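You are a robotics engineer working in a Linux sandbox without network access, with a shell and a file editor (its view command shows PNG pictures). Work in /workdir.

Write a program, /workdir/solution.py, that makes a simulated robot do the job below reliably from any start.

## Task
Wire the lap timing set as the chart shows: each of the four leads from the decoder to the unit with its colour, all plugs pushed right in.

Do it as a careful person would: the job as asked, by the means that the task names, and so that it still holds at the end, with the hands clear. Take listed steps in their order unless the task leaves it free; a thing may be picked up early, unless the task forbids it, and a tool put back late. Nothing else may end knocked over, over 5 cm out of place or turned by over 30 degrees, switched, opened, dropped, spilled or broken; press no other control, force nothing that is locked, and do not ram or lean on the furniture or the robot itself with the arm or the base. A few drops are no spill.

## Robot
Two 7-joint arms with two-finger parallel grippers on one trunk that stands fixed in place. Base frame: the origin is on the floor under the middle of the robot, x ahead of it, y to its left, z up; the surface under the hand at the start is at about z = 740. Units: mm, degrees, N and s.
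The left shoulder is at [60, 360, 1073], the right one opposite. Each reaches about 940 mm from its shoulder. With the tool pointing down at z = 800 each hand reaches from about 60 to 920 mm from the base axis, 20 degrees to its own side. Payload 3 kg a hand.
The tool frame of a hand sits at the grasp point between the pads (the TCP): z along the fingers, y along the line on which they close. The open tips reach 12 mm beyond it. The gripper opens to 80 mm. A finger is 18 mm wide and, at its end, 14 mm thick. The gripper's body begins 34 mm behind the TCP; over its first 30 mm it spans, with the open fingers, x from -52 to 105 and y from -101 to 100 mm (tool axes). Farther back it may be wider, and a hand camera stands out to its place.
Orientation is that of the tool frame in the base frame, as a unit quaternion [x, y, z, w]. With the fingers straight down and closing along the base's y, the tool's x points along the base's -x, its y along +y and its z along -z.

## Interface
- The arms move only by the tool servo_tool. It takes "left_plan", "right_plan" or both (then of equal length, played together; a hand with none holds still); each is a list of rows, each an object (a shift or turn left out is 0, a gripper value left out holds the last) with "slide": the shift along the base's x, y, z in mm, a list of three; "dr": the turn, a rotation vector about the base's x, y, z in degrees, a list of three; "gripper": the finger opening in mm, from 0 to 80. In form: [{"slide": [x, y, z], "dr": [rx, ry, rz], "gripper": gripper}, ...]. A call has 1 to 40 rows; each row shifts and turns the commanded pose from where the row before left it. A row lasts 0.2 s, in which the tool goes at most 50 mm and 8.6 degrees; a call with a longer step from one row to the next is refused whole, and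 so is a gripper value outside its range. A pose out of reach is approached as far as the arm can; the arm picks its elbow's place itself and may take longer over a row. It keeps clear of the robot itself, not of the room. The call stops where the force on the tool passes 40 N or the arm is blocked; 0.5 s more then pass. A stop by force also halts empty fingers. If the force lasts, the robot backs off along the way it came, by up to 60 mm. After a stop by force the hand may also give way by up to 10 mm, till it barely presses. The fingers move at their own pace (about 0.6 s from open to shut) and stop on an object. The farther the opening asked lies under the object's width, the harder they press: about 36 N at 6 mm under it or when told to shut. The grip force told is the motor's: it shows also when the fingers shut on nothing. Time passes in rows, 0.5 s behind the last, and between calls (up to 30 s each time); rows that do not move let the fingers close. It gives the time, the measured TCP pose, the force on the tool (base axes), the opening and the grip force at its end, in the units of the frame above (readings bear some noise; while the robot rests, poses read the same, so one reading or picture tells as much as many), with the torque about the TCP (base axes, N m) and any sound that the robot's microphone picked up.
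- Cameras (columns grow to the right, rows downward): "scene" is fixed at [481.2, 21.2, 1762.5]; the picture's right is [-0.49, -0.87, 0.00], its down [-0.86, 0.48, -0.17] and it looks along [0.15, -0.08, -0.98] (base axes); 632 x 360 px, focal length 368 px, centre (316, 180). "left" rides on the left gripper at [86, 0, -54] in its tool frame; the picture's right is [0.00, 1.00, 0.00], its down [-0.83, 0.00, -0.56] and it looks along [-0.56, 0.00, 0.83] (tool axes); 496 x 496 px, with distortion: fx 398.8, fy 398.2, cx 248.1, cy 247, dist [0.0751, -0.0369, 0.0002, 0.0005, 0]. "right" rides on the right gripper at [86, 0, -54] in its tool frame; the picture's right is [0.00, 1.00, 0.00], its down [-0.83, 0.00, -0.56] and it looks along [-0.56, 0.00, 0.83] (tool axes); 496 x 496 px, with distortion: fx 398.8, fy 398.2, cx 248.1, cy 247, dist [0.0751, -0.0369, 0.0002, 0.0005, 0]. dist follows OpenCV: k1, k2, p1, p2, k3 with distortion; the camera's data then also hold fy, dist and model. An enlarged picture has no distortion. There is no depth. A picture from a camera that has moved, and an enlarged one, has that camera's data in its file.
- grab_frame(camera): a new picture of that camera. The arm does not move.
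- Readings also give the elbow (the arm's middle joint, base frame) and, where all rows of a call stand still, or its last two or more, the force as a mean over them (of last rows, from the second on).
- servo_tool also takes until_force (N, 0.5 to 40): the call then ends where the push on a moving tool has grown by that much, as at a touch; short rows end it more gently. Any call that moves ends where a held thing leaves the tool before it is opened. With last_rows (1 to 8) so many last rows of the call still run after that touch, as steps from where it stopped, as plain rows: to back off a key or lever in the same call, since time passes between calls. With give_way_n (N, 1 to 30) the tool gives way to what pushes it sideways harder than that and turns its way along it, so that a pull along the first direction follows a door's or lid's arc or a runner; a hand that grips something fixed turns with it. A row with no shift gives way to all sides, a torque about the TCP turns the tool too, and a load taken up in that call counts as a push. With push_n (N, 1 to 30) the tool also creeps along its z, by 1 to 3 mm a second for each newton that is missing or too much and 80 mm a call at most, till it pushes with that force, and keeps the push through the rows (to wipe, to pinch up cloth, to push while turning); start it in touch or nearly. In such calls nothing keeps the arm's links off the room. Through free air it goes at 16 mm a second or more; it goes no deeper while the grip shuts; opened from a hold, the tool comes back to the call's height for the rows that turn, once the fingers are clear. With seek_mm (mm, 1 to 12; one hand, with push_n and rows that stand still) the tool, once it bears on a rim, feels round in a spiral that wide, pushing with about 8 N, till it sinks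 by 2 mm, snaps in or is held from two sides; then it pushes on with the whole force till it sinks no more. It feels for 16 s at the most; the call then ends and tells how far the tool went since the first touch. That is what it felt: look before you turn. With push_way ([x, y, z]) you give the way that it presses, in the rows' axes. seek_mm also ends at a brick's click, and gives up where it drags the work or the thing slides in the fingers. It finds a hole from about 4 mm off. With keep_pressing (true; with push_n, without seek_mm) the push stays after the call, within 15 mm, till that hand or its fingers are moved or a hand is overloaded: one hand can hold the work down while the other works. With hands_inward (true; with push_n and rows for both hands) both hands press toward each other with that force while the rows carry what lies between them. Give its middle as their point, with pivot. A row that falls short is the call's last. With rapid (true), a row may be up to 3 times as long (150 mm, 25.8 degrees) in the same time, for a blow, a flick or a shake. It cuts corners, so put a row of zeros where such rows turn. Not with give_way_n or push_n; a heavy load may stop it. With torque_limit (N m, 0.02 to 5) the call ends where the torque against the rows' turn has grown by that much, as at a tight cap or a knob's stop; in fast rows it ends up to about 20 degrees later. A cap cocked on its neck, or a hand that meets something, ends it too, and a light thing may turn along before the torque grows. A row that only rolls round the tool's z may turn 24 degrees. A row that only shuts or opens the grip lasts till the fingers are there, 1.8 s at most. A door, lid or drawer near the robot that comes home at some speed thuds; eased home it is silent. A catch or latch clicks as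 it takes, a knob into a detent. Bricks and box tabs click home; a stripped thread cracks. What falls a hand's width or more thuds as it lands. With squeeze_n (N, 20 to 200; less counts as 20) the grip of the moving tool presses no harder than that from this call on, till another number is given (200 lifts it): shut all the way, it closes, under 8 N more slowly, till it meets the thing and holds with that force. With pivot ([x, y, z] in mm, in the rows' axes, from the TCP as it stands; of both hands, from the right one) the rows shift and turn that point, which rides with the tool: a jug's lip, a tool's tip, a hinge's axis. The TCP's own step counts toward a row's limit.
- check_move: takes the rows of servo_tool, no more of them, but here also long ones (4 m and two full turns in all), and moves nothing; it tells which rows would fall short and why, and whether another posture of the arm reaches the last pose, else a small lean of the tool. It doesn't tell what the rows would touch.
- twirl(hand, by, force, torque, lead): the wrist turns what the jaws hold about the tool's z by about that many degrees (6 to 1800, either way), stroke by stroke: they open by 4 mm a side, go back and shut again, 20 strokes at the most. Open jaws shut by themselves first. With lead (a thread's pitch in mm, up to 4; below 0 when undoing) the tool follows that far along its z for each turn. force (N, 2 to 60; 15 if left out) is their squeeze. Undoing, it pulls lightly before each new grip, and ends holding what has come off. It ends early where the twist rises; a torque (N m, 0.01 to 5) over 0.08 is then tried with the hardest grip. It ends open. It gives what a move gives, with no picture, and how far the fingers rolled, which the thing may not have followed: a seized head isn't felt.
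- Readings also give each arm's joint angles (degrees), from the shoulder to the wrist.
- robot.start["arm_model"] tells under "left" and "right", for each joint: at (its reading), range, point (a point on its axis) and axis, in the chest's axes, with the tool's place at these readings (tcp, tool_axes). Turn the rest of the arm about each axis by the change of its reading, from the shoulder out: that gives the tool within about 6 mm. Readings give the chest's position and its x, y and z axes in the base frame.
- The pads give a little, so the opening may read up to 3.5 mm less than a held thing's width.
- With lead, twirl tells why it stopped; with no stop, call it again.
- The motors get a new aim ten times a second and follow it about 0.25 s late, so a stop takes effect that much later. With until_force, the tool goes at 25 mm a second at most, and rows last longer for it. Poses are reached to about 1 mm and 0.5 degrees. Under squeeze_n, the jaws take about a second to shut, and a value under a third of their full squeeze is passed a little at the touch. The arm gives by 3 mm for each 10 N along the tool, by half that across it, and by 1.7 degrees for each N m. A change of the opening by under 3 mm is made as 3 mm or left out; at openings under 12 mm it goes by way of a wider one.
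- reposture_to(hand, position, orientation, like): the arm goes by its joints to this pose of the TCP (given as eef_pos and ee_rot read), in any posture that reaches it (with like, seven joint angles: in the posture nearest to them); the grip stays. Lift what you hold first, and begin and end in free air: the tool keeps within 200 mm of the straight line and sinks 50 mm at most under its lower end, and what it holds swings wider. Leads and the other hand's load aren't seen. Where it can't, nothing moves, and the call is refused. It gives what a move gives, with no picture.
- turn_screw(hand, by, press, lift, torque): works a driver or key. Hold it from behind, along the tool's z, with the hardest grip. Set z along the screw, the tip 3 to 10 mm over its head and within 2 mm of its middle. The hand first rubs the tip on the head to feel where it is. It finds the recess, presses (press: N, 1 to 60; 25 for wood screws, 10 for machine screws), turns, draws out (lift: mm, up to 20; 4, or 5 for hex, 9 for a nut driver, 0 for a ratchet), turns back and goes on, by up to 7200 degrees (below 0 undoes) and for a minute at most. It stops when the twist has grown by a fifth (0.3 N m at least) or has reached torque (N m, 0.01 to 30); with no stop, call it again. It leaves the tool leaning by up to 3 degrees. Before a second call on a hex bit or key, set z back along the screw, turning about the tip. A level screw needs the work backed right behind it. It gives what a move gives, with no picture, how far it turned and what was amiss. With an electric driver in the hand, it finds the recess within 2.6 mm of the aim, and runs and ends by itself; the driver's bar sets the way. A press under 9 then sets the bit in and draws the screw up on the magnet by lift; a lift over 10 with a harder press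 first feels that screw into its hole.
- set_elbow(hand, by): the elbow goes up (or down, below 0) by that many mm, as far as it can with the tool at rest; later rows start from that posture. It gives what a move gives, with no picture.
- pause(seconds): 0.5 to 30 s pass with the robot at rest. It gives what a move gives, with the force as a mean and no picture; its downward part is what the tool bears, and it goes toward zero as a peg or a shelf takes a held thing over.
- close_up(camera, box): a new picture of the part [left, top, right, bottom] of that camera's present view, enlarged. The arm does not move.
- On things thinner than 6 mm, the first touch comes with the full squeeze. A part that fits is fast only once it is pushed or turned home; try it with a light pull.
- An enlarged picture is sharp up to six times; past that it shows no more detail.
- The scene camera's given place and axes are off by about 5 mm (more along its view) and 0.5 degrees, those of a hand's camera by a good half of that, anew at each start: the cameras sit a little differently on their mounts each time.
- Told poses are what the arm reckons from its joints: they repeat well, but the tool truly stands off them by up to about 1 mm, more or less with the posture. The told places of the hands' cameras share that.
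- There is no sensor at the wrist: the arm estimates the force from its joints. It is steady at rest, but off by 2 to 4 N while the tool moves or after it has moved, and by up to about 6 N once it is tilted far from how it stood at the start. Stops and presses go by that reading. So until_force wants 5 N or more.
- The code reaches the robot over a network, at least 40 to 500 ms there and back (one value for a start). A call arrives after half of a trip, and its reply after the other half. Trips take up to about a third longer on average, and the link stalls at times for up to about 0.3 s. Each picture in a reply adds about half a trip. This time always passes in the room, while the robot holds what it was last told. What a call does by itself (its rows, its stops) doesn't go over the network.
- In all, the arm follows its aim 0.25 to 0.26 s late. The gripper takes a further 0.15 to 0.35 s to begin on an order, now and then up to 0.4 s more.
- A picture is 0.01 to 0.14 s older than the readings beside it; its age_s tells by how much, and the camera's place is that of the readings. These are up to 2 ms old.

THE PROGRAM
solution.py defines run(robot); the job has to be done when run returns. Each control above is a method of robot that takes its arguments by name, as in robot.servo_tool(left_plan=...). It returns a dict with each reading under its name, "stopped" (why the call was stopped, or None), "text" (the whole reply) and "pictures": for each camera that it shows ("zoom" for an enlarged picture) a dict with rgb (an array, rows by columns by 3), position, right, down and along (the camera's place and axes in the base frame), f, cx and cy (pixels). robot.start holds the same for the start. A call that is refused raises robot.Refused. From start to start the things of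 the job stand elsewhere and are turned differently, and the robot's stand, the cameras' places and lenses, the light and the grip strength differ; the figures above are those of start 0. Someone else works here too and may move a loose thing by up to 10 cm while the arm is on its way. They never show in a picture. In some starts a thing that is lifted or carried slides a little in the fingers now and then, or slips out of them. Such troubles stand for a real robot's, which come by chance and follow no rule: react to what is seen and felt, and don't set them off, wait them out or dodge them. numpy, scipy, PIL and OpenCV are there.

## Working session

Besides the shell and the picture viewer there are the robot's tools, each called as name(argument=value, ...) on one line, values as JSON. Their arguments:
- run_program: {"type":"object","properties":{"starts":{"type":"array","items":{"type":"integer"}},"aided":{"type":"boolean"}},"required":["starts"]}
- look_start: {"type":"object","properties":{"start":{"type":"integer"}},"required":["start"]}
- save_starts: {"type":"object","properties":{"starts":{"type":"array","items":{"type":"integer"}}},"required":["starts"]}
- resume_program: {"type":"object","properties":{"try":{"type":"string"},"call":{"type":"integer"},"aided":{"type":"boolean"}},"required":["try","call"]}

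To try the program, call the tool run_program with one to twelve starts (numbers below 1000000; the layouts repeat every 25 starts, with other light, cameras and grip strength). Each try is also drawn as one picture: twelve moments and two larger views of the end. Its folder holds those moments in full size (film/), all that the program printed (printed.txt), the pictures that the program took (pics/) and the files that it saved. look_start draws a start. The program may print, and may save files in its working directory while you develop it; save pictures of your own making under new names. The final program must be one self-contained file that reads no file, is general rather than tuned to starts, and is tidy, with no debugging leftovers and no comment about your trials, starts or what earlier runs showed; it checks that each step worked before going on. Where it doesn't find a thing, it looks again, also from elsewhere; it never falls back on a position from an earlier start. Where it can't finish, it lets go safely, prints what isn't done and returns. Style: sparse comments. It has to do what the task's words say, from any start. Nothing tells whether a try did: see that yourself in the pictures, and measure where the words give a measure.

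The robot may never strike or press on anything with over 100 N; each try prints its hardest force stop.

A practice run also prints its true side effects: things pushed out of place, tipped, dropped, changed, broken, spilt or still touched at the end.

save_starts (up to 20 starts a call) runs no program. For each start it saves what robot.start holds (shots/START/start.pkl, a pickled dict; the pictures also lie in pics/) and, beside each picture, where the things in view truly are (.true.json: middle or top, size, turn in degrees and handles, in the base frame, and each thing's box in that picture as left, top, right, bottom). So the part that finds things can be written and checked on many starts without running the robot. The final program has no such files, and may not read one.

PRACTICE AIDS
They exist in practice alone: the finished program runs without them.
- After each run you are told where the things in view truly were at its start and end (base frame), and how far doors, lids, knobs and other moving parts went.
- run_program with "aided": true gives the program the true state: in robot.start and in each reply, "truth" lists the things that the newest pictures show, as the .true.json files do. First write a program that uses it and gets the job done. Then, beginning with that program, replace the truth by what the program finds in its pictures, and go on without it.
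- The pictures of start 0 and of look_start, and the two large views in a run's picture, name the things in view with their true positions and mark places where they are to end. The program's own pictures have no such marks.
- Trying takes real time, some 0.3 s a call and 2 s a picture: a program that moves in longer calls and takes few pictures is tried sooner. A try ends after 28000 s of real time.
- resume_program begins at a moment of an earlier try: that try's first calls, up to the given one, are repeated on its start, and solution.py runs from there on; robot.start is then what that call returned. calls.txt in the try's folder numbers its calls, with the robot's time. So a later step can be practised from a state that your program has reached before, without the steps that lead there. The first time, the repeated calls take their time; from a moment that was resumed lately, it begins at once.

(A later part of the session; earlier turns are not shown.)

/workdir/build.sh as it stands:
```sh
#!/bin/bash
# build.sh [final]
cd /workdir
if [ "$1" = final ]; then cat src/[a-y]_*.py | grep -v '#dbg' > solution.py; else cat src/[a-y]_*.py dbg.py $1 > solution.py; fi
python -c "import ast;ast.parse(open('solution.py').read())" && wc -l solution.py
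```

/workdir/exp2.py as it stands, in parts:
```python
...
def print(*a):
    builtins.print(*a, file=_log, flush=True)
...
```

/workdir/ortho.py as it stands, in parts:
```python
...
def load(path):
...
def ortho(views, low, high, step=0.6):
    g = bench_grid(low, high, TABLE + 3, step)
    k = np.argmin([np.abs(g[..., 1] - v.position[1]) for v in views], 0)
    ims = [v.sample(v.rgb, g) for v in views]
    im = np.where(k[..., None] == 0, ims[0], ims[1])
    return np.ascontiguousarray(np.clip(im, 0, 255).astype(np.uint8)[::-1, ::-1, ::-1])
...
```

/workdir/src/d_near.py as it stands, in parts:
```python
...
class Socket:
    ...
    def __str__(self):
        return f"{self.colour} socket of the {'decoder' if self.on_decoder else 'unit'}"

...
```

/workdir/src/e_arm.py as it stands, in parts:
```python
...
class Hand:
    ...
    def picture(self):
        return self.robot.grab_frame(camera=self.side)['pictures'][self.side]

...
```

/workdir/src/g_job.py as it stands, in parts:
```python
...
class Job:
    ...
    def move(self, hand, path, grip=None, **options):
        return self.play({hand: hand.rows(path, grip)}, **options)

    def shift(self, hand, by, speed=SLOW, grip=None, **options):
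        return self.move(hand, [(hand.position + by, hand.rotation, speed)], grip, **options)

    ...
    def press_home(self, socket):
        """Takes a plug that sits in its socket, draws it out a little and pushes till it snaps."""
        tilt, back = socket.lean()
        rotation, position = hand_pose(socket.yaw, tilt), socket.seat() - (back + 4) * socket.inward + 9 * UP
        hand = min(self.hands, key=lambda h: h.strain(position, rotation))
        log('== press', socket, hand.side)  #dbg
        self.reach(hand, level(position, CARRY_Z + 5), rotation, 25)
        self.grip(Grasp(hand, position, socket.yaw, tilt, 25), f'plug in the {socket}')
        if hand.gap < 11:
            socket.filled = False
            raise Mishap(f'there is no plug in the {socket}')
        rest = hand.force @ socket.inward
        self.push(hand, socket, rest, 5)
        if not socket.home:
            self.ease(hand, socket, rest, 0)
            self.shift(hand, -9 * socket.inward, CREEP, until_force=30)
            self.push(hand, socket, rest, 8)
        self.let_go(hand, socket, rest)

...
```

```bash
cd /workdir && python rep.py 015 | sed 's/there is no plug in the/NP/g; s/socket of the //g' | cut -c1-700; echo; grep -n -A14 '== ' runs/015_start108/log.txt | cut -c1-260 | grep -n -B12 -A6 'forearm' | head -80
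```

```text
100: tr rg G pg[NP green u] pg[NP green u] pg[NP green u] pg[NP green u] ty^ rb G B pb[NP blue de] pb[NP blue de] pb[NP blue de] pb[NP blue de] R pr[NP red uni] pr[NP red uni] pr[NP red uni] pr[NP red uni] Y py[NP yellow ] py[NP yellow ] py[NP yellow ] py[NP yellow ] => Not done: re
101: tr G G ty^ rb B B{nosnap} pb Y py[NP yellow ] py[NP yellow ] py[NP yellow ] py[NP yellow ] R pr[NP red uni] pr[NP red uni] pr[NP red uni] pr[NP red uni] => Not done: re
102: tb Y py[NP yellow ] py[NP yellow ] Y R pr[NP red dec] pr[NP red dec] pr[NP red dec] pr[NP red dec] rg G pg[NP green u] pg[NP green u] G rb B[stopped in row 6 (right hand): the held thing] B{nosnap}[the plug did not enter the blue socket of the] rb B B => Not done: re
103: tg tb rr rr R pr[NP red dec] pr[NP red dec] pr[NP red dec] pr[NP red dec] ry ry ry ry Y py[NP yellow ] py[NP yellow ] py[NP yellow ] py[NP yellow ] G G Y B pb[NP blue de] pb[NP blue de] B => Not done: re
104: tr G G ty^ rb B B Y py[NP yellow ] py[NP yellow ] py[NP yellow ] py[NP yellow ] R pr[NP red dec] pr[NP red dec] R => Not done: ye
105: Y Y tb^ pb[NP blue de] pb[NP blue un] R pr[NP red dec] pr[NP red dec] pr[NP red dec] pr[NP red dec] B[the plug did not enter the blue socket of the] B[the plug did not enter the blue socket of the] B[the plug did not enter the blue socket of the] rb B[stopped in row 5 (right hand): the held thing] B[the plug did not enter the blue socket of the] B[the plug did not enter the blue socket of the] G G rb B[the plug did not enter the blue socket of the] B[the plug did not enter the blue socket of the] B[the plug did not enter the blue socket of the] rb B[the plug did not enter the blue socket of the] B[the plug did not enter the blue socket of the] B[the blue plug did not sit square in the f
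106: tr G G B[the plug did not enter the blue socket of the] B pb[NP blue de] pb[NP blue de] pb[NP blue de] pb[NP blue de] Y Y R pr[NP red uni] pr[NP red uni] pr[NP red uni] pr[NP red uni] => Not done: re
107: tb Y py[NP yellow ] py[NP yellow ] py[NP yellow ] py[NP yellow ] rr R pr[NP red dec] pr[NP red dec] pr[NP red dec] pr[NP red dec] G G B rb Y B => Not done: re
108: tr G G ty^ rb B pb[NP blue de] pb[NP blue de] B R pr[NP red dec] R Y[the yellow plug did not sit square in the fin] Y[stopped in row 1 (left hand): the arm was blo] Y[stopped in row 1 (left hand): the arm was blo] ry[the yellow plug did not sit square in the fin] Y[stopped in row 1 (left hand): the arm was blo] Y[stopped in row 1 (left hand): the arm was blo] Y[stopped in row 1 (left hand): the arm was blo] ry[stopped in row 7 (left hand): the arm was blo] Y[stopped in row 1 (left hand): the arm was blo][stopped in row 2 (left hand): the arm was blo][stopped in row 2 (left hand): the arm was blo] Y[stopped in row 1 (left hand): the arm was blo] Y[stopped in row 1 (left hand): the arm wa
111: tb Y{nosnap} py[NP yellow ] py Y rr R pr[NP red dec] tg^ pr[NP red dec] pr[NP red dec] R G G B[stopped in row 6 (right hand): the held thing] B B => All four lea
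112: tr G G B pb[NP blue de] pb[NP blue de] pb[NP blue de] pb[NP blue de] B Y Y R pr[NP red dec] R => All four lea
113: tg[the green cord was missed] tg^ tb R R Y Y G G B pb[NP blue de] pb[NP blue de] pb[NP blue de] pb[NP blue de] => Not done: bl

165-189-  t305.6 l [595.7 289.7 771.2] F [-0.6 -1.9 -2.5] g 27.4 0.1 j [65, 48, -45, 130, 38, 13, 50] ely 137 
166-190-  t307.1 l [596.3 287.7 756.2] F [-0.2 -0.2 -0.9] g 27.4 0.1 j [64, 50, -43, 129, 38, 12, 50] ely 134 
167-191-  t308.4 l [596.7 288.2 756.6] F [-0.5 -0.4 -1.4] g 19.1 27.1 j [64, 50, -43, 129, 38, 12, 50] ely 134 
168-192-!! MISHAP the yellow plug did not sit square in the fingers
169-193-  t310.0 l [596.7 288.2 756.6] F [-0.6 -0.4 -1.5] g 28.1 0.0 j [64, 50, -43, 129, 38, 12, 50] ely 134 
170-194-  t314.2 l [ 500.7 185.4 1149.7] F [-1.3 0.1 -1.7] g 79.6 0.1 j [122, 7, -107, 106, 12, 97, 13] ely 306 
171-195-scene 13 y -- (632,319,8,0.10) (601,292,53,0.16) L376 u
172-196-plan [('y', 0.0, None)]
173-197:== seat Plug('yellow', ([601. , 292.2, 746.5]), yaw=53.11, roll=0.0, misfit=0.16) yellow socket of the decoder [764.2 54.3 780. ] left
174-198-  t320.5 l [600.2 292.1 880.2] F [-0.8 -1.8 0.5] g 27.4 0.0 j [138, -26, -132, 125, -18, 43, 71] ely 441 
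175-199-seen Plug('yellow', ([601.7, 294.2, 746.5]), yaw=51.17, roll=0.0, misfit=0.17)
176-200-grasp Grasp(left, ([597.3, 288.7, 756. ]), yaw=51.17, tilt=24.0, gap=27.0, cost=0.21)
177:201-  t323.5 l [599.5 291.5 881.1] F [-1. -2. 0.5] g 27.4 0.0 j [118, -47, -110, 122, -48, 55, 90] ely 542 ['the left forearm leant on something, up to 48 N', 'stopped in row 1 (left hand): the arm was blocked (forearm on something outside); the commanded pose
178:202-!! MISHAP stopped in row 1 (left hand): the arm was blocked (forearm on something outside); the commanded pose is now the measured one
179:203-  t326.3 l [ 501. 184.9 1149.9] F [-1. -1.4 -0.3] g 79.6 0.0 j [119, -45, -76, 105, -27, 103, 51] ely 506 ['the left forearm leant on something, up to 9 N']
180-204-scene 14 y -- (632,320,8,0.09) (601,293,53,0.17) L376 u
181-205-plan [('y', 0.0, None)]
182-206:== seat Plug('yellow', ([601.2, 293.2, 746.5]), yaw=53.19, roll=0.0, misfit=0.17) yellow socket of the decoder [764.2 54.3 780. ] left
183:207-  t331.9 l [600. 292.7 880.3] F [-0.8 -2.4 1.2] g 26.6 0.1 j [118, -47, -110, 122, -47, 55, 89] ely 543 ['the left forearm leant on something, up to 15 N']
184-208-seen Plug('yellow', ([601.3, 294.6, 746.5]), yaw=51.07, roll=0.0, misfit=0.17)
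185-209-grasp Grasp(left, ([596.9, 289.1, 756. ]), yaw=51.07, tilt=24.0, gap=27.0, cost=0.21)
186:210-  t335.3 l [600.7 288.7 881.6] F [-0.5 -1.1 -1. ] g 26.6 0.0 j [120, -44, -111, 122, -45, 53, 88] ely 533 ['the left forearm leant on something, up to 63 N', 'hardest press of base, trunk or arm so far: 62 N', 'stopped in row 1 (left hand): the arm was blo
187:211-!! MISHAP stopped in row 1 (left hand): the arm was blocked (forearm on something outside); the commanded pose is now the measured one
188-212-  t338.1 l [ 500.1 185. 1149.4] F [-0.9 -0.5 -0.5] g 79.9 0.0 j [118, -43, -76, 106, -25, 102, 49] ely 502 ['hardest press of base, trunk or arm so far: 62 N']
189-213-scene 15 y -- (632,320,7,0.09) (601,293,52,0.16) L376 u
190-214-plan [('y', 0.0, None)]
191-215:== relay Plug('yellow', ([601.4, 293.1, 746.5]), yaw=52.82, roll=0.0, misfit=0.16) Plug('yellow', ([601.4, 257.1, 746.5]), yaw=-5.42, roll=0.0, misfit=0.0) False (Grasp(left, ([601.4, 293.1, 755. ]), yaw=52.82, tilt=0, gap=27.0, cost=0.00), Grasp(left, ([6
192-216-  t344.0 l [601. 292.9 880.4] F [-1.6 0. 0.3] g 27.0 0.0 j [120, -44, -112, 122, -43, 53, 87] ely 531 ['hardest press of base, trunk or arm so far: 62 N']
193-217-seen Plug('yellow', ([601.5, 294. , 746.5]), yaw=51.14, roll=0.0, misfit=0.16)
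--
195-219-  t346.9 l [602.1 294. 770.6] F [-1.5 -0.1 1.5] g 27.0 0.1 j [133, -50, -129, 121, -63, 42, 98] ely 516 ['hardest press of base, trunk or arm so far: 62 N']
196-220-  t348.4 l [601.4 294.2 755.9] F [-1.9 0.3 3. ] g 27.4 1.1 j [134, -51, -131, 120, -64, 42, 99] ely 516 ['hardest press of base, trunk or arm so far: 62 N']
197-221-  t349.8 l [601.1 294.5 755.8] F [-1.8 1. 3.5] g 18.0 27.4 j [135, -51, -131, 120, -64, 42, 99] ely 515 ['hardest press of base, trunk or arm so far: 62 N']
198-222-!! MISHAP the yellow plug did not sit square in the fingers
199-223-  t351.1 l [601.8 294.1 755.9] F [-0.9 0.2 2.8] g 27.0 0.0 j [134, -51, -131, 120, -64, 41, 99] ely 516 ['hardest press of base, trunk or arm so far: 62 N']
200-224-  t354.7 l [ 499.6 185.2 1149.6] F [-1.1 -0.1 2.6] g 79.9 0.0 j [117, -41, -77, 106, -24, 102, 48] ely 497 ['hardest press of base, trunk or arm so far: 62 N']
201-225-scene 16 y -- (632,321,9,0.10) (601,296,46,0.12) L376 u
202-226-plan [('y', 0.0, None)]
203-227:== seat Plug('yellow', ([601.6, 296. , 746.5]), yaw=46.42, roll=0.0, misfit=0.12) yellow socket of the decoder [764.2 54.3 780. ] left
204-228-  t360.1 l [602.2 296.1 879.5] F [-1.6 -1.1 0.1] g 27.4 0.1 j [121, -44, -112, 121, -43, 54, 80] ely 530 ['hardest press of base, trunk or arm so far: 62 N']
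205-229-seen Plug('yellow', ([602. , 296.2, 746.5]), yaw=44.89, roll=0.0, misfit=0.08)
206-230-grasp Grasp(left, ([597. , 291.3, 756. ]), yaw=44.89, tilt=24.0, gap=27.0, cost=0.32)
207:231-  t363.4 l [602.4 293.9 881.2] F [-1.7 -0.3 -0.2] g 27.4 0.1 j [120, -45, -111, 121, -45, 55, 81] ely 534 ['the left forearm leant on something, up to 41 N', 'hardest press of base, trunk or arm so far: 62 N', 'stopped in row 1 (left hand): the arm was blo
208:232-!! MISHAP stopped in row 1 (left hand): the arm was blocked (forearm on something outside); the commanded pose is now the measured one
209-233-  t365.9 l [ 499.8 184.9 1149.2] F [-0.6 -0.9 -0.1] g 79.9 0.0 j [117, -42, -77, 106, -24, 102, 48] ely 498 ['hardest press of base, trunk or arm so far: 62 N']
210-234-scene 17 y -- (632,320,9,0.10) (602,296,46,0.12) L376 u
211-235-plan [('y', 0.0, None)]
212-236:== seat Plug('yellow', ([602.3, 296. , 746.5]), yaw=46.01, roll=0.0, misfit=0.11) yellow socket of the decoder [764.2 54.3 780. ] left
213-237-  t371.3 l [602.1 296.4 879.8] F [-1. -0.9 1.3] g 27.4 0.1 j [120, -44, -112, 121, -44, 54, 80] ely 531 ['hardest press of base, trunk or arm so far: 62 N']
214-238-seen Plug('yellow', ([601.9, 296. , 746.5]), yaw=45.08, roll=0.0, misfit=0.07)
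215-239-grasp Grasp(left, ([596.9, 291.1, 756. ]), yaw=45.08, tilt=24.0, gap=27.0, cost=0.23)
216:240-  t373.8 l [601.9 295.4 880.7] F [-0.8 -1.1 1.2] g 27.4 0.1 j [120, -45, -111, 121, -45, 55, 81] ely 534 ['the left forearm leant on something, up to 36 N', 'hardest press of base, trunk or arm so far: 62 N', 'stopped in row 1 (left hand): the arm was bloc
217:241-!! MISHAP stopped in row 1 (left hand): the arm was blocked (forearm on something outside); the commanded pose is now the measured one
218-242-  t376.6 l [ 500.1 184.9 1150.2] F [ 1.2 -0.4 -0.7] g 79.9 0.0 j [117, -42, -77, 105, -24, 102, 48] ely 497 ['hardest press of base, trunk or arm so far: 62 N']
219-243-scene 18 y -- (632,320,9,0.10) (601,295,46,0.12) L376 u
220-244-plan [('y', 0.0, None)]
221-245:== seat Plug('yellow', ([602. , 295.9, 746.5]), yaw=46.57, roll=0.0, misfit=0.12) yellow socket of the decoder [764.2 54.3 780. ] left
222-246-  t382.0 l [602.2 295.8 879.8] F [-1.4 -0.9 0.7] g 27.0 0.1 j [120, -44, -112, 122, -44, 54, 81] ely 531 ['hardest press of base, trunk or arm so far: 62 N']
223-247-seen Plug('yellow', ([602.4, 296.4, 746.5]), yaw=45.06, roll=0.0, misfit=0.07)
224-248-grasp Grasp(left, ([597.4, 291.5, 756. ]), yaw=45.06, tilt=24.0, gap=27.0, cost=0.33)
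225:249-  t384.5 l [601.8 294.7 880.5] F [-0.6 -0.7 -0.4] g 27.0 0.0 j [120, -45, -112, 122, -45, 54, 82] ely 533 ['the left forearm leant on something, up to 44 N', 'hardest press of base, trunk or arm so far: 62 N', 'stopped in row 1 (left hand): the arm was blo
226:250-!! MISHAP stopped in row 1 (left hand): the arm was blocked (forearm on something outside); the commanded pose is now the measured one
227-251-  t387.4 l [ 499.5 185.4 1150.3] F [-0.5 -1.4 -0.5] g 79.6 0.1 j [117, -42, -77, 106, -24, 102, 48] ely 498 ['hardest press of base, trunk or arm so far: 62 N']
228-252-scene 19 y -- (631,320,10,0.10) (601,295,46,0.12) L376 u
229-253-plan [('y', 0.0, None)]
230-254:== relay Plug('yellow', ([601.5, 295.6, 746.5]), yaw=46.15, roll=0.0, misfit=0.12) Plug('yellow', ([601.5, 259.6, 746.5]), yaw=-4.83, roll=0.0, misfit=0.0) False (Grasp(left, ([601.5, 295.6, 755. ]), yaw=1.15, tilt=0, gap=39.85, cost=0.22), Grasp(left, ([6
231:255-  t393.2 l [591.1 282.7 910.4] F [ 0.2 -1.6 0.5] g 39.6 0.1 j [119, -52, -102, 118, -51, 71, 43] ely 548 ['the left forearm leant on something, up to 21 N', 'hardest press of base, trunk or arm so far: 62 N', 'stopped in row 7 (left hand): the arm was bloc
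232-256-!! MISHAP stopped in row 7 (left hand): the arm was blocked; the commanded pose is now the measured one
233-257-  t395.6 l [ 499.8 185.2 1149.7] F [-1. -0.3 -0.5] g 79.6 0.0 j [117, -41, -77, 106, -24, 101, 48] ely 497 ['hardest press of base, trunk or arm so far: 62 N']
234-258-scene 20 y -- (632,320,10,0.10) (602,295,46,0.11) L376 u
235-259-plan [('y', 0.0, None)]
236-260:== seat Plug('yellow', ([602. , 295.8, 746.5]), yaw=46.40, roll=0.0, misfit=0.11) yellow socket of the decoder [764.2 54.3 780. ] left
237-261-  t401.1 l [602.1 295.8 879.7] F [-1.2 -1.1 1. ] g 27.0 0.0 j [120, -44, -112, 122, -43, 54, 80] ely 529 ['hardest press of base, trunk or arm so far: 62 N']
238-262-seen Plug('yellow', ([601.9, 296.3, 746.5]), yaw=44.94, roll=0.0, misfit=0.07)
239-263-grasp Grasp(left, ([597. , 291.3, 756. ]), yaw=44.94, tilt=24.0, gap=27.0, cost=0.56)
240:264-  t402.9 l [601.9 294.8 880.4] F [-0.8 -0.8 0.7] g 27.0 0.2 j [119, -47, -110, 121, -47, 56, 82] ely 543 ['the left forearm leant on something, up to 36 N', 'hardest press of base, trunk or arm so far: 62 N', 'stopped in row 1 (left hand): the arm was bloc
241:265-!! MISHAP stopped in row 1 (left hand): the arm was blocked (forearm on something outside); the commanded pose is now the measured one
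242:266-  t403.9 l [598.3 292.9 887.9] F [-1. 0. 0.5] g 27.0 0.2 j [118, -47, -108, 122, -47, 57, 81] ely 542 ['the left forearm leant on something, up to 27 N', 'hardest press of base, trunk or arm so far: 62 N', 'stopped in row 2 (left hand): the arm was blocked
243-267-!! MISHAP stopped in row 2 (left hand): the arm was blocked; the commanded pose is now the measured one
244:268-  t404.9 l [596.4 290. 893. ] F [-2. 0.6 -0.7] g 27.0 0.1 j [117, -46, -108, 122, -46, 58, 80] ely 543 ['the left forearm leant on something, up to 21 N', 'hardest press of base, trunk or arm so far: 62 N', 'stopped in row 2 (left hand): the arm was blocke
```

```bash
cd /workdir && for s in 108 103; do grep -B1 '^scene' runs/015_start$s/log.txt | grep ' t[0-9]' | sed 's/.* j //' | cut -c1-50 | head -24 | paste - - ; echo; done; python - <<'E'
import pickle
s=pickle.load(open('/workdir/runs/015_start108/survey00.pkl','rb'))['start']
import numpy as np
np.set_printoptions(precision=3,suppress=True)
for side in ('left','right'):
    m=s['arm_model'][side]
    for k in m: print(side,k,np.array(m[k]).tolist())
E
```

```text
[13, -2, 5, 107, 7, 95, 18] ely 337 	[13, -2, 6, 107, 7, 96, 18] ely 336 
[12, -2, 6, 107, 7, 96, 18] ely 336 	[11, -2, 7, 107, 7, 96, 18] ely 336 
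[30, -2, -12, 106, 6, 96, 18] ely 338 	[55, -3, -36, 107, 6, 96, 19] ely 344 
[55, -3, -36, 107, 6, 96, 18] ely 345 	[57, -3, -38, 107, 6, 96, 19] ely 346 
[57, -3, -37, 107, 6, 96, 20] ely 345 	[51, -2, -32, 106, 6, 96, 19] ely 341 
[34, -2, -15, 106, 6, 96, 18] ely 339 	[35, -2, -16, 107, 6, 96, 19] ely 341 
[69, -2, -50, 106, 6, 96, 19] ely 346 	[122, 7, -107, 106, 12, 97, 13] ely 306 
[119, -45, -76, 105, -27, 103, 51] ely 506 ['the l	[118, -43, -76, 106, -25, 102, 49] ely 502 ['harde
[117, -41, -77, 106, -24, 102, 48] ely 497 ['harde	[117, -42, -77, 106, -24, 102, 48] ely 498 ['harde
[117, -42, -77, 105, -24, 102, 48] ely 497 ['harde	[117, -42, -77, 106, -24, 102, 48] ely 498 ['harde
[117, -41, -77, 106, -24, 101, 48] ely 497 ['harde	[118, -44, -76, 105, -25, 103, 50] ely 503 ['harde
[118, -43, -77, 105, -25, 102, 49] ely 501 ['harde	[117, -42, -77, 106, -24, 102, 48] ely 498 ['harde

[8, -2, 10, 107, 7, 96, 18] ely 336 	[8, -2, 10, 107, 7, 96, 18] ely 336 
[4, -2, 15, 107, 7, 96, 18] ely 334 	[4, -2, 14, 107, 7, 96, 18] ely 335 
[5, -2, 14, 107, 7, 96, 18] ely 334 	[-7, -2, 25, 107, 7, 96, 17] ely 333 
[-5, -2, 23, 107, 8, 96, 18] ely 333 	[-4, -2, 22, 107, 8, 96, 17] ely 333 
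[-6, -2, 24, 106, 8, 96, 17] ely 333 	[-4, -2, 22, 107, 8, 96, 17] ely 333 
[-5, -2, 24, 107, 8, 96, 17] ely 333 	[-5, -2, 23, 107, 8, 96, 17] ely 333 
[-8, -2, 26, 107, 8, 96, 17] ely 333 	[-10, -2, 28, 106, 8, 97, 18] ely 332 
[-8, -2, 26, 106, 8, 96, 17] ely 333 	[-7, -2, 26, 106, 8, 96, 18] ely 333 
[-7, -2, 25, 106, 8, 96, 17] ely 333 	[-7, -2, 25, 106, 8, 96, 18] ely 333 
[-6, -2, 24, 107, 8, 96, 17] ely 333 	[-7, -2, 26, 107, 8, 96, 18] ely 333 
[-6, -2, 24, 107, 8, 96, 18] ely 333 	[17, -1, 2, 106, 7, 96, 18] ely 336 
[16, -2, 3, 106, 7, 96, 18] ely 337 	[15, -2, 4, 107, 7, 96, 18] ely 336 

left at [14.57, -5.16, 5.49, 121.07, 0.56, 64.09, 19.78]
left range [[-164.0, 164.0], [-99.0, 99.0], [-164.0, 164.0], [6.0, 174.0], [-164.0, 164.0], [-33.0, 179.0], [-209.0, 119.0]]
left point [[60.0, 360.0, 0.0], [60.0, 360.0, 0.0], [32.5, 367.2, 314.7], [109.6, 338.9, 322.1], [468.2, 208.9, 228.4], [468.2, 208.9, 228.4], [551.0, 179.1, 121.3]]
left axis [[0.0, 0.0, -1.0], [0.2516, 0.9678, 0.0], [0.0871, -0.0226, -0.9959], [0.3428, 0.9394, 0.0086], [-0.8461, 0.3047, 0.4373], [0.3388, 0.9409, -0.0002], [0.0004, 0.0, 1.0]]
left slides [False, False, False, False, False, False, False]
left tcp [550.9, 179.1, 21.3]
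left tool_axes [[-1.0, 0.0004, 0.0004], [0.0004, 1.0, 0.0], [-0.0004, 0.0, -1.0]]
right at [6.96, -15.67, 9.45, 139.22, 3.04, 56.32, 14.35]
right range [[-164.0, 164.0], [-99.0, 99.0], [-164.0, 164.0], [6.0, 174.0], [-164.0, 164.0], [-33.0, 179.0], [-209.0, 119.0]]
right point [[60.0, -360.0, 0.0], [60.0, -360.0, 0.0], [-24.7, -370.3, 304.3], [51.4, -347.4, 326.2], [404.1, -252.6, 181.6], [404.1, -252.6, 181.6], [489.2, -230.8, 74.5]]
right axis [[0.0, 0.0, 1.0], [-0.1212, 0.9926, 0.0], [-0.2681, -0.0327, 0.9629], [-0.2764, 0.96, -0.0443], [0.8058, 0.2063, -0.5551], [-0.2482, 0.9687, -0.0001], [-0.0006, -0.0003, -1.0]]
right slides [False, False, False, False, False, False, False]
right tcp [489.2, -230.8, -25.5]
right tool_axes [[-1.0, -0.0004, 0.0006], [-0.0004, 1.0, -0.0003], [-0.0006, -0.0003, -1.0]]
```

```bash
cd /workdir && cat ortho.py && for s in 102 106 105; do echo "--- $s"; grep -E "^(== |seen|held|depth|!!|put down|scene)" runs/015_start$s/log.txt | grep -B4 -A4 'did not enter' | cut -c1-200 | head -22; done
```

```text
from dev import *
import pickle, types
def load(path):
    d = pickle.load(open(path, 'rb'))
    robot = types.SimpleNamespace(start=d['start'])
    hands = [Hand(robot, s) for s in SIDES]
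    sockets = [Socket(*s) for s in d['sockets']]
    for v in d['views']:
        if v[0]['rgb'].ndim < 3: v[0]['rgb'] = cv2.imdecode(v[0]['rgb'], 1)
    views = [View(*v) for v in d['views']]
    return hands, sockets, views
def ortho(views, low, high, step=0.6):
    g = bench_grid(low, high, TABLE + 3, step)
    k = np.argmin([np.abs(g[..., 1] - v.position[1]) for v in views], 0)
    ims = [v.sample(v.rgb, g) for v in views]
    im = np.where(k[..., None] == 0, ims[0], ims[1])
    return np.ascontiguousarray(np.clip(im, 0, 255).astype(np.uint8)[::-1, ::-1, ::-1])
if __name__ == '__main__':
    T = []
    for i in (0, 1, 3, 4, 5, 6, 7, 8, 11):
        hands, sockets, views = load(f'runs/012_start{i}/survey.pkl')
        y0 = {0: 50, 1: -100, 3: -330, 4: 50, 5: -150, 6: -150, 7: 50, 8: 50, 11: -130}[i]
        im = ortho(views, (420, y0), (740, y0 + 300), 0.62)
        cv2.putText(im, str(i), (5, 20), 0, 0.7, (0, 0, 0), 2); T.append(im)
    cv2.imwrite('v/a.png', np.vstack([np.hstack(T[k:k + 3]) for k in (0, 3, 6)]))
--- 102
seen Plug('blue', ([556.7, 11.4, 746.5]), yaw=17.03, roll=0.0, misfit=0.03)
held [-4.3 0.3 4.1 13.2] 0.15 socket [-0. 0.8 0.6] 0.66
depth 6.40 home False
put down Plug('blue', ([ 677.7, -259. , 746.5]), yaw=-4.77, roll=0.0, misfit=0.0)
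!! MISHAP the plug did not enter the blue socket of the unit
scene 18 r Hf L520 u | b -- (565,-59,73,0.04) (684,-260,-2,0.03) L376 u
== relay Plug('blue', ([ 684.3, -260.8, 746.5]), yaw=-2.00, roll=0.0, misfit=0.03) Plug('blue', ([ 660.3, -248.8, 746.5]), yaw=-0.0, roll=0.0, misfit=0.0) False (Grasp(right, ([ 684.3, -260.8, 755. ])
seen Plug('blue', ([ 684.4, -259.6, 746.5]), yaw=-2.47, roll=0.0, misfit=0.03)
scene 19 r Hf L520 u | b -- (565,-60,65,0.04) (659,-249,0,0.03) L372 u
--- 106
scene 3 r -- (489,39,-36,0.03) (448,-13,-18,0.03) L376 u | y -- (623,199,-5,0.05) (616,130,-6,0.07) L376 u | b -- (678,50,44,0.07!) (699,-3,18,0.09!) L328 u
== seat Plug('blue', ([699.1, -3.2, 746.5]), yaw=18.96, roll=180.0, misfit=0.08) blue socket of the unit [ 762.3 -220. 780. ] right
seen Plug('blue', ([698.8, -0.5, 748. ]), yaw=20.74, roll=90.0, misfit=0.04)
put down Plug('blue', ([ 672.3, -220. , 746.5]), yaw=-38.01, roll=0.0, misfit=0.0)
!! MISHAP the plug did not enter the blue socket of the unit
scene 4 r -- (489,40,-36,0.03) (448,-13,-18,0.03) L376 u | y -- (623,199,-6,0.06) (616,130,-6,0.08) L376 u | b -- (671,42,47,0.04) (679,-224,-30,0.04) L376 u
== seat Plug('blue', ([ 679.1, -224.6, 746.5]), yaw=-30.67, roll=0.0, misfit=0.04) blue socket of the unit [ 762.3 -220. 780. ] right
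seen Plug('blue', ([ 682.2, -223.3, 746.5]), yaw=-31.45, roll=0.0, misfit=0.03)
held [-2.7 0.2 2.3 4.9] 0.19 socket [ 0. 3.5 -0.4] 0.58
--- 105
scene 11 r Hf L492 u | g -- (609,-202,33,0.03) (648,-260,33,0.04) L372 u | b -- (659,-112,-13,0.04!) (685,-173,-5,0.04!) L356 u
== seat Plug('blue', ([ 685.4, -173.7, 746.5]), yaw=-5.68, roll=180.0, misfit=0.03) blue socket of the unit [ 766.6 -170.4 780. ] right
seen Plug('blue', ([ 685.8, -173.2, 746.5]), yaw=-6.09, roll=180.0, misfit=0.02)
put down Plug('blue', ([ 676.6, -170.8, 746.5]), yaw=-0.0, roll=0.0, misfit=0.0)
!! MISHAP the plug did not enter the blue socket of the unit
scene 12 r Hf L492 u | g -- (608,-202,33,0.03) (648,-260,33,0.04) L372 u | b -- (670,-108,3,0.04!) (685,-171,4,0.04!) L356 u
== seat Plug('blue', ([ 685.2, -171.7, 746.5]), yaw=4.81, roll=180.0, misfit=0.04) blue socket of the unit [ 766.6 -170.4 780. ] right
seen Plug('blue', ([ 686.2, -171.3, 746.5]), yaw=4.54, roll=180.0, misfit=0.02)
put down Plug('blue', ([ 676.6, -170.8, 746.5]), yaw=-0.0, roll=0.0, misfit=0.0)
!! MISHAP the plug did not enter the blue socket of the unit
scene 13 r Hf L492 u | g -- (609,-202,33,0.03) (648,-260,33,0.04) L372 u | b -- (674,-106,1,0.04!) (686,-171,3,0.04!) L356 u
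== seat Plug('blue', ([ 686. , -171.1, 746.5]), yaw=3.56, roll=180.0, misfit=0.04) blue socket of the unit [ 766.6 -170.4 780. ] right
seen Plug('blue', ([ 686.6, -170.8, 746.5]), yaw=3.64, roll=180.0, misfit=0.02)
put down Plug('blue', ([ 676.6, -170.8, 746.5]), yaw=-0.0, roll=0.0, misfit=0.0)
!! MISHAP the plug did not enter the blue socket of the unit
scene 14 r Hf L492 u | g -- (609,-202,33,0.03) (648,-259,33,0.04) L372 u | b -- (678,-104,1,0.04!) (685,-170,3,0.05!) L356 u
== relay Plug('blue', ([ 685.8, -170.5, 746.5]), yaw=3.42, roll=180.0, misfit=0.04) Plug('blue', ([ 649.8, -170.5, 746.5]), yaw=-5.33, roll=0.0, misfit=0.0) False (Grasp(right, ([ 685.8, -170.5, 755. 
seen Plug('blue', ([ 686.2, -170.3, 746.5]), yaw=3.48, roll=180.0, misfit=0.03)
scene 15 r Hf L492 u | g -- (608,-202,33,0.03) (648,-259,33,0.04) L372 u | b -- (678,-105,-1,0.04!) (650,-170,-3,0.04!) L360 u
--
scene 16 r Hf L492 u | g -- (608,-202,33,0.03) (648,-260,32,0.04) L372 u | b -- (678,-105,-1,0.04!) (662,-190,-9,0.05!) L360 u
== seat Plug('blue', ([ 662.7, -190.9, 746.5]), yaw=-9.74, roll=180.0, misfit=0.04) blue socket of the unit [ 766.6 -170.4 780. ] right
```

```bash
cd /workdir && ls runs/015_start105/ | head -20 | tr '\n' ' '; ls runs/015_start105/pics | grep png | tr '\n' ' ' | cut -c1-1500; grep -n 'close_up' runs/015_start105/calls.txt | head -8
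```

```text
calls.txt film film.png log.txt map00.png map01.png map02.png map03.png map04.png map05.png map06.png map07.png map08.png map09.png map10.png map11.png map12.png map13.png map14.png map15.png 000_left.png 000_right.png 000_scene.png 002_left.png 003_right.png 005_left.png 006_right.png 010_left.png 016_zoom.png 025_left.png 027_right.png 030_left.png 036_zoom.png 045_left.png 046_right.png 049_right.png 059_left.png 060_right.png 062_left.png 063_right.png 073_left.png 074_right.png 083_left.png 084_right.png 087_left.png 093_zoom.png 103_left.png 104_right.png 113_left.png 114_right.png 122_left.png 123_right.png 131_left.png 132_right.png 140_left.png 141_right.png 144_right.png 155_left.png 156_right.png 159_right.png 170_left.png 171_right.png 173_right.png 185_left.png 186_right.png 188_right.png 197_left.png 198_right.png 200_right.png 208_left.png 209_right.png 211_right.png 222_left.png 223_right.png 226_right.png 237_left.png 238_right.png 240_right.png 245_zoom.png 251_left.png 252_right.png 254_right.png 259_zoom.png 269_left.png 270_right.png 272_right.png 281_left.png 282_right.png 284_right.png 295_left.png 296_right.png 298_right.png 309_left.png 310_right.png 312_right.png 323_left.png 324_right.png 326_right.png 334_left.png 335_right.png 337_right.png 348_left.png 349_right.png 351_right.png 362_left.png 363_right.png 365_right.png 371_left.png 372_right.png 375_right.png 381_left.png 382_right.png 384_right.png 395_left.png 396_right.png 398_right.png 408_left.png 409_right.png 411_right.png 422_left.png 423_right.png 425_right.png 434_left.png 435_right.png 437_right.png 447_left.png 448_right.png 450_right.png 457_left.png 458_right.png 460_ri
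13:13 21.3 s close_up
28:28 55.9 s close_up
72:72 150.9 s close_up
207:207 413.7 s close_up
220:220 438.8 s close_up
512:512 1014.4 s close_up
```

```bash
cd /workdir && grep -E "^(== |!!|scene)" runs/015_start105/log.txt | head -8 | cut -c1-260; grep -E "^(== |!!|scene)" runs/015_start106/log.txt | head -8 | cut -c1-260; cat > t1.py <<'E'
from ortho import *
T=[]
for f,lo,hi in [('105/survey02',(420,-200),(760,200)),('105/survey03',(330,-350),(670,50)),('105/survey11',(420,-350),(760,50))]:
    h,s,v=load(f'runs/015_start{f}.pkl'); T.append(ortho(v,lo,hi,0.8))
im=cv2.imread('runs/015_start105/pics/144_right.png'); T.append(cv2.resize(im,(425,425)))
cv2.imwrite('v/a.png',np.hstack([cv2.resize(t,(400*t.shape[1]//t.shape[0],400)) for t in T]))
E
python t1.py
```

```text
scene 0 r -- (681,-14,0,0.04) (668,-82,-7,0.04) L372 ub | y -- (643,255,-29,0.05) (608,194,-29,0.06) L376 u | g -- (609,-201,33,0.03) (648,-259,33,0.04) L372 u | b -- (707,21,2,0.05) (723,-47,1,0.04) L368 u
== seat Plug('yellow', ([608.3, 195. , 746.5]), yaw=-29.93, roll=0.0, misfit=0.05) yellow socket of the decoder [765.6 53.6 780. ] left
scene 1 r -- (681,-15,0,0.04) (668,-83,-7,0.04) L372 ub | y -H (652,251,51,0.07) L388 u | g -- (608,-202,33,0.03) (648,-260,33,0.04) L372 u | b -- (706,21,2,0.05) (723,-48,1,0.05) L368 u
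== seat Plug('yellow', ([652. , 251.1, 746.5]), yaw=51.32, roll=0.0, misfit=0.06) yellow socket of the unit [765.2 149.2 780. ] left
scene 2 r -- (681,-15,0,0.05) (668,-83,-7,0.04) L372 ub | g -- (609,-202,33,0.03) (648,-260,32,0.04) L372 u | b -- (707,21,2,0.05) (724,-48,1,0.04) L368 u
== tow blue right [528. -30.9 753. ] [ 355.9 -146. 753. ] 0 85.0
scene 3 r -- (681,-15,0,0.04) (668,-83,-7,0.03) L372 u | g -- (609,-202,33,0.04) (648,-260,32,0.05) L376 ub | b -f L0 u
scene 4 r -- (681,-15,0,0.04) (668,-83,-7,0.03) L372 u | g -- (609,-202,33,0.03) (648,-259,33,0.04) L372 u | b ff L1540 urg
scene 0 r -- (683,-70,-32,0.05) (646,-128,-35,0.05) L372 ub | y -- (623,199,-5,0.06) (616,130,-7,0.08) L372 u | g -- (624,-284,25,0.04) (655,-347,25,0.05) L372 u | b -- (666,62,32,0.04) (702,7,31,0.04) L372 ur
== tow red left [506.4 9.6 753. ] [308.4 104.1 753. ] -30 45.0
scene 1 r -- (489,40,-36,0.03) (448,-13,-18,0.03) L376 u | y -- (623,199,-5,0.06) (616,130,-6,0.07) L376 u | g -- (624,-284,25,0.04) (655,-346,24,0.05) L372 u | b -- (678,49,44,0.07!) (699,-3,18,0.09!) L328 u
== seat Plug('green', ([ 655.2, -347. , 746.5]), yaw=24.97, roll=0.0, misfit=0.04) green socket of the unit [ 762.2 -324.2 780. ] right
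scene 2 r -- (489,40,-36,0.03) (448,-13,-18,0.03) L372 u | y -- (623,199,-6,0.06) (616,130,-6,0.08) L376 u | g -H (624,-284,25,0.04) L376 u | b -- (678,49,44,0.07!) (699,-3,19,0.09!) L328 u
== seat Plug('green', ([ 624.5, -284.5, 746.5]), yaw=25.63, roll=0.0, misfit=0.03) green socket of the decoder [762.4 -75.9 780. ] right
scene 3 r -- (489,39,-36,0.03) (448,-13,-18,0.03) L376 u | y -- (623,199,-5,0.05) (616,130,-6,0.07) L376 u | b -- (678,50,44,0.07!) (699,-3,18,0.09!) L328 u
== seat Plug('blue', ([699.1, -3.2, 746.5]), yaw=18.96, roll=180.0, misfit=0.08) blue socket of the unit [ 762.3 -220. 780. ] right
```

View /workdir/v/a.png

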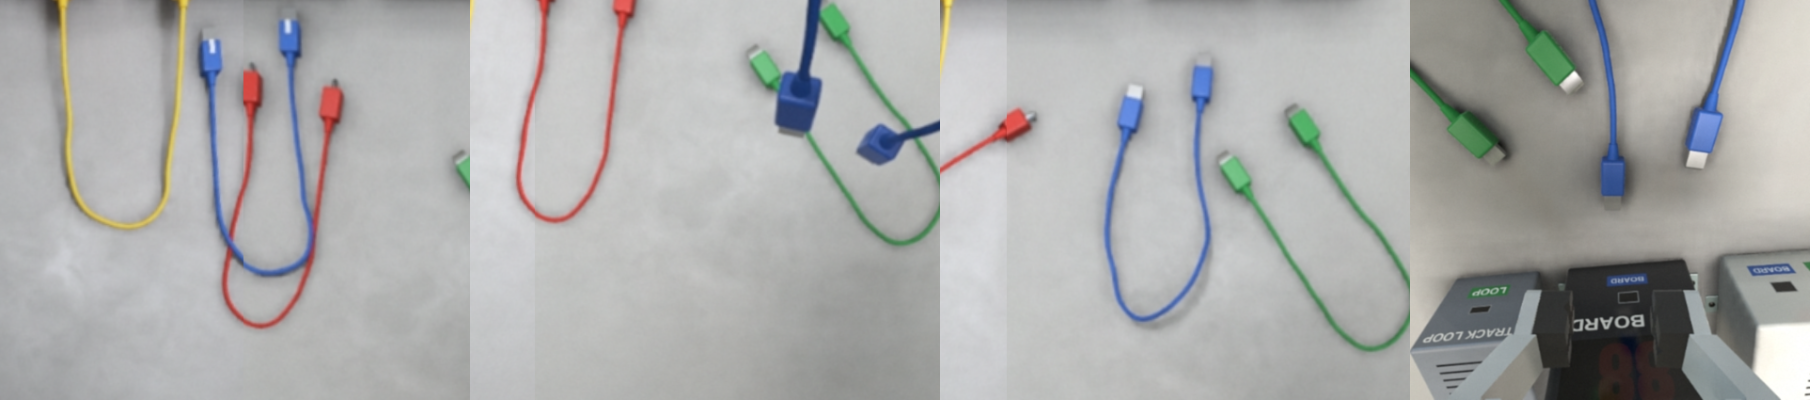

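```bash
cd /workdir && grep -A12 "^== tow blue" runs/015_start105/log.txt | head -13 | cut -c1-220; grep -A10 "^== tow red" runs/015_start106/log.txt | head -11 | cut -c1-220; cat > t1.py <<'E'
from ortho import *
T=[]
for f,lo,hi in [('106/survey00',(420,-200),(760,150)),('106/survey01',(420,-200),(760,150)),('106/survey04',(420,-300),(760,150))]:
    h,s,v=load(f'runs/015_start{f}.pkl'); T.append(ortho(v,lo,hi,0.8))
im=cv2.imread('runs/015_start105/pics/060_right.png'); T.append(cv2.resize(im,(425,425)))
cv2.imwrite('v/a.png',np.hstack([cv2.resize(t,(400*t.shape[1]//t.shape[0],400)) for t in T]))
E
python t1.py
```

```text
== tow blue right [528. -30.9 753. ] [ 355.9 -146. 753. ] 0 85.0
  t74.8 r [528. -29.8 854.5] F [ 0.9 -0.9 0.3] g 16.0 0.1 j [18, 24, 18, 122, -12, 35, -46] ely 384 
cord [527.8 -30.9 742. ] Grasp(right, ([528. , -30.9, 753. ]), yaw=89.90, tilt=0, gap=16.0, cost=0.00)
  t77.8 r [528.3 -30.5 768.7] F [ 1.6 -0.5 0.3] g 16.0 0.1 j [20, 35, 13, 120, -17, 26, -43] ely 384 
  t79.7 r [527.2 -30.5 753.3] F [ 2.1 -0.6 -0.8] g 16.0 0.1 j [22, 37, 12, 120, -18, 25, -42] ely 384 
  t81.0 r [527.3 -30.5 753.4] F [ 2. -0.5 -0.9] g 3.1 29.8 j [22, 37, 12, 120, -18, 25, -42] ely 384 
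  t88.3 r [ 355.6 -145.9 756.5] F [ 0.2 -1.4 3.4] g 3.1 29.2 j [27, 19, 3, 158, -21, 3, -32] ely 384 
  t89.6 r [ 356.4 -146.1 755.8] F [ 0.3 -1.2 2.2] g 16.0 0.0 j [27, 20, 3, 158, -21, 3, -33] ely 384 
  t94.8 l [ 500.2 185.5 1149.7] F [ 1.8 -2.2 -2.8] g 80.1 0.1 j [24, -2, -6, 107, 7, 96, 18] ely 338 
scene 3 r -- (681,-15,0,0.04) (668,-83,-7,0.03) L372 u | g -- (609,-202,33,0.04) (648,-260,32,0.05) L376 ub | b -f L0 u
  t99.4 l [ 569.3 143.1 1070.6] F [ 1.7 -1.1 -2.5] g 80.1 0.1 j [24, 14, -4, 98, 8, 89, 18] ely 302 
scene 4 r -- (681,-15,0,0.04) (668,-83,-7,0.03) L372 u | g -- (609,-202,33,0.03) (648,-259,33,0.04) L372 u | b ff L1540 urg
== press blue socket of the decoder right
== tow red left [506.4 9.6 753. ] [308.4 104.1 753. ] -30 45.0
  t12.6 l [505.5 9.7 855.6] F [ 0.7 -0.6 -0.4] g 15.5 0.2 j [16, 24, 21, 123, -15, 35, -84] ely 275 
cord [506.7 9.3 742. ] Grasp(left, ([506.4, 9.6, 753. ]), yaw=-132.42, tilt=0, gap=16.0, cost=0.12)
  t14.4 l [507. 9. 768.6] F [-0.7 0.4 -0.2] g 15.5 0.0 j [20, 35, 16, 121, -21, 26, -80] ely 253 
  t16.5 l [506.8 8.9 753.5] F [-0.1 1. -0.4] g 15.5 0.1 j [21, 38, 15, 120, -22, 26, -79] ely 248 
  t17.7 l [506.8 8.9 753.5] F [-0.2 1. -0.5] g 2.9 42.0 j [21, 38, 15, 120, -22, 26, -79] ely 248 
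  t23.4 l [308.7 103.9 756.3] F [ 0.7 0.3 -0.3] g 2.8 42.5 j [36, 19, 2, 159, -32, 2, -57] ely 250 
  t24.4 l [308.6 103.8 756.3] F [-0.2 0.3 -0.1] g 15.7 0.0 j [36, 19, 2, 159, -32, 2, -58] ely 249 
  t29.8 l [ 500.5 134.3 1149.7] F [0.4 0.6 0.3] g 80.0 0.1 j [-3, 1, 27, 103, 8, 96, 23] ely 327 
scene 1 r -- (489,40,-36,0.03) (448,-13,-18,0.03) L376 u | y -- (623,199,-5,0.06) (616,130,-6,0.07) L376 u | g -- (624,-284,25,0.04) (655,-346,24,0.05) L372 u | b -- (678,49,44,0.07!) (699,-3,18,0.09!) L328 u
plan [('gbyr', 0.0, None), ('byrg', 0.0, None), ('bygr', 0.0, None), ('bgyr', 0.0, None), ('yrgb', 1.8, 'b')]
```

View /workdir/v/a.png

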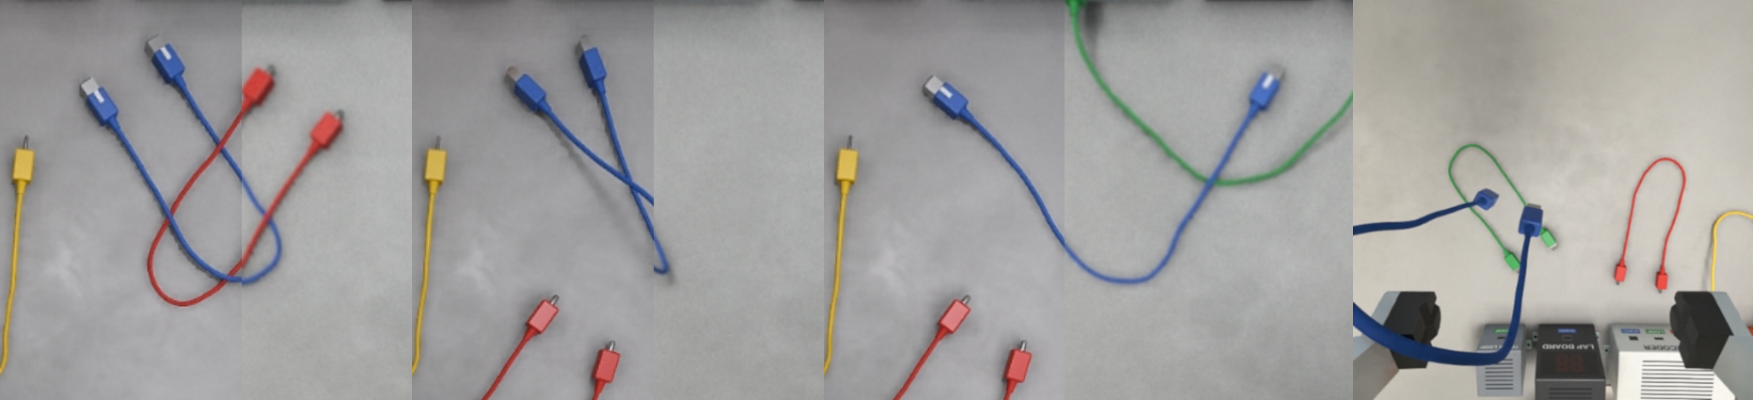

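```bash
cd /workdir && sed -n 36,46p runs/015_start105/calls.txt | cut -c1-100; ls *.py; cat > exp_a.py <<'E'
def run(robot):
    job = Job(robot); h = job.hands[1]
    def snap(n):
        cv2.imwrite(f'a{n}.png', h.picture()['rgb'][..., ::-1])
        cv2.imwrite(f'b{n}.png', robot.close_up(camera='scene', box=[200, 100, 560, 340])['pictures']['zoom']['rgb'][..., ::-1])
    snap(0)
    job.move(h, [], grip=16); snap(1)
    job.shift(h, [15, 0, 25]); snap(2)
    job.shift(h, [35, 0, 60]); snap(3)
E
./build.sh exp_a.py
```

```text
36 68.2 s grab_frame
37 74.8 s servo_tool
38 75.1 s grab_frame
39 77.8 s servo_tool
40 79.7 s servo_tool
41 81.0 s servo_tool
42 88.3 s servo_tool
43 89.6 s servo_tool
44 94.8 s servo_tool
45 95.1 s grab_frame
46 95.6 s grab_frame
dbg.py
dev.py
exp1.py
exp2.py
exp3.py
exp4.py
geo.py
lib0.py
m.py
mont.py
ortho.py
plot25.py
rep.py
solution.py
t.py
t1.py
t_plan.py
t_see.py
truth.py
1292 solution.py
```

resume_program(try="015_start105", call=42)

```text
start 105: the program ran to its end; ended at 97 s after 11 calls; force stops 0; side effects: none; picture: runs/016_start105/film.png
truly, at the start (base frame, mm): red lead middle [563.0, -31.0, 743.0]; red plug middle [682.0, -15.0, 746.0], turned -92.0 degrees; red plug middle [669.0, -83.0, 746.0], turned -99.0 degrees; yellow lead middle [528.0, 284.0, 743.0]; yellow plug middle [645.0, 256.0, 746.0], turned -120.0 degrees; yellow plug middle [610.0, 196.0, 746.0], turned -120.0 degrees; blue lead middle [603.0, -23.0, 744.0]; blue plug middle [709.0, 24.0, 746.0], turned -86.0 degrees; blue plug middle [726.0, -48.0, 746.0], turned -90.0 degrees; green lead middle [536.0, -295.0, 743.0]; green plug middle [609.0, -202.0, 746.0], turned -56.0 degrees; green plug middle [649.0,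 -259.0, 746.0], turned -56.0 degrees
truly, at the end (base frame, mm): red lead middle [563.0, -31.0, 743.0]; red plug middle [682.0, -15.0, 746.0], turned -92.0 degrees; red plug middle [669.0, -83.0, 746.0], turned -99.0 degrees; yellow lead middle [641.0, 101.0, 760.0]; yellow plug middle [754.0, 150.0, 780.0], turned -90.0 degrees; yellow plug middle [754.0, 55.0, 780.0], turned -90.0 degrees; blue lead middle [408.0, -152.0, 759.0]; blue plug middle [310.0, -152.0, 746.0], turned -69.0 degrees; blue plug middle [507.0, -76.0, 748.0], turned -37.0 degrees; green lead middle [536.0, -295.0, 743.0]; green plug middle [609.0, -202.0, 746.0], turned -56.0 degrees; green plug middle [649.0, -259.0, 746.0], turned -56.0 degrees
```

```bash
cd /workdir && cat m.py; d=runs/016_start105; python m.py v/a.png 4 400 $d/a[0-3].png $d/b[0-3].png
```

```text
import sys, cv2, numpy as np
out=sys.argv[1]; ncol=int(sys.argv[2]); S=int(sys.argv[3])
ims=[cv2.imread(f) for f in sys.argv[4:]]
T=[]
for f,m in zip(sys.argv[4:],ims):
    k=S/max(m.shape[:2]); m=cv2.resize(m,None,fx=k,fy=k,interpolation=cv2.INTER_CUBIC if k>1 else cv2.INTER_AREA)
    c=np.zeros((S,S,3),np.uint8); c[:m.shape[0],:m.shape[1]]=m[:S,:S]
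    cv2.putText(c,f.split('/')[-1],(3,14),0,0.45,(255,0,255),1); T.append(c)
while len(T)%ncol: T.append(T[0]*0)
cv2.imwrite(out,np.vstack([np.hstack(T[i:i+ncol]) for i in range(0,len(T),ncol)]))
```

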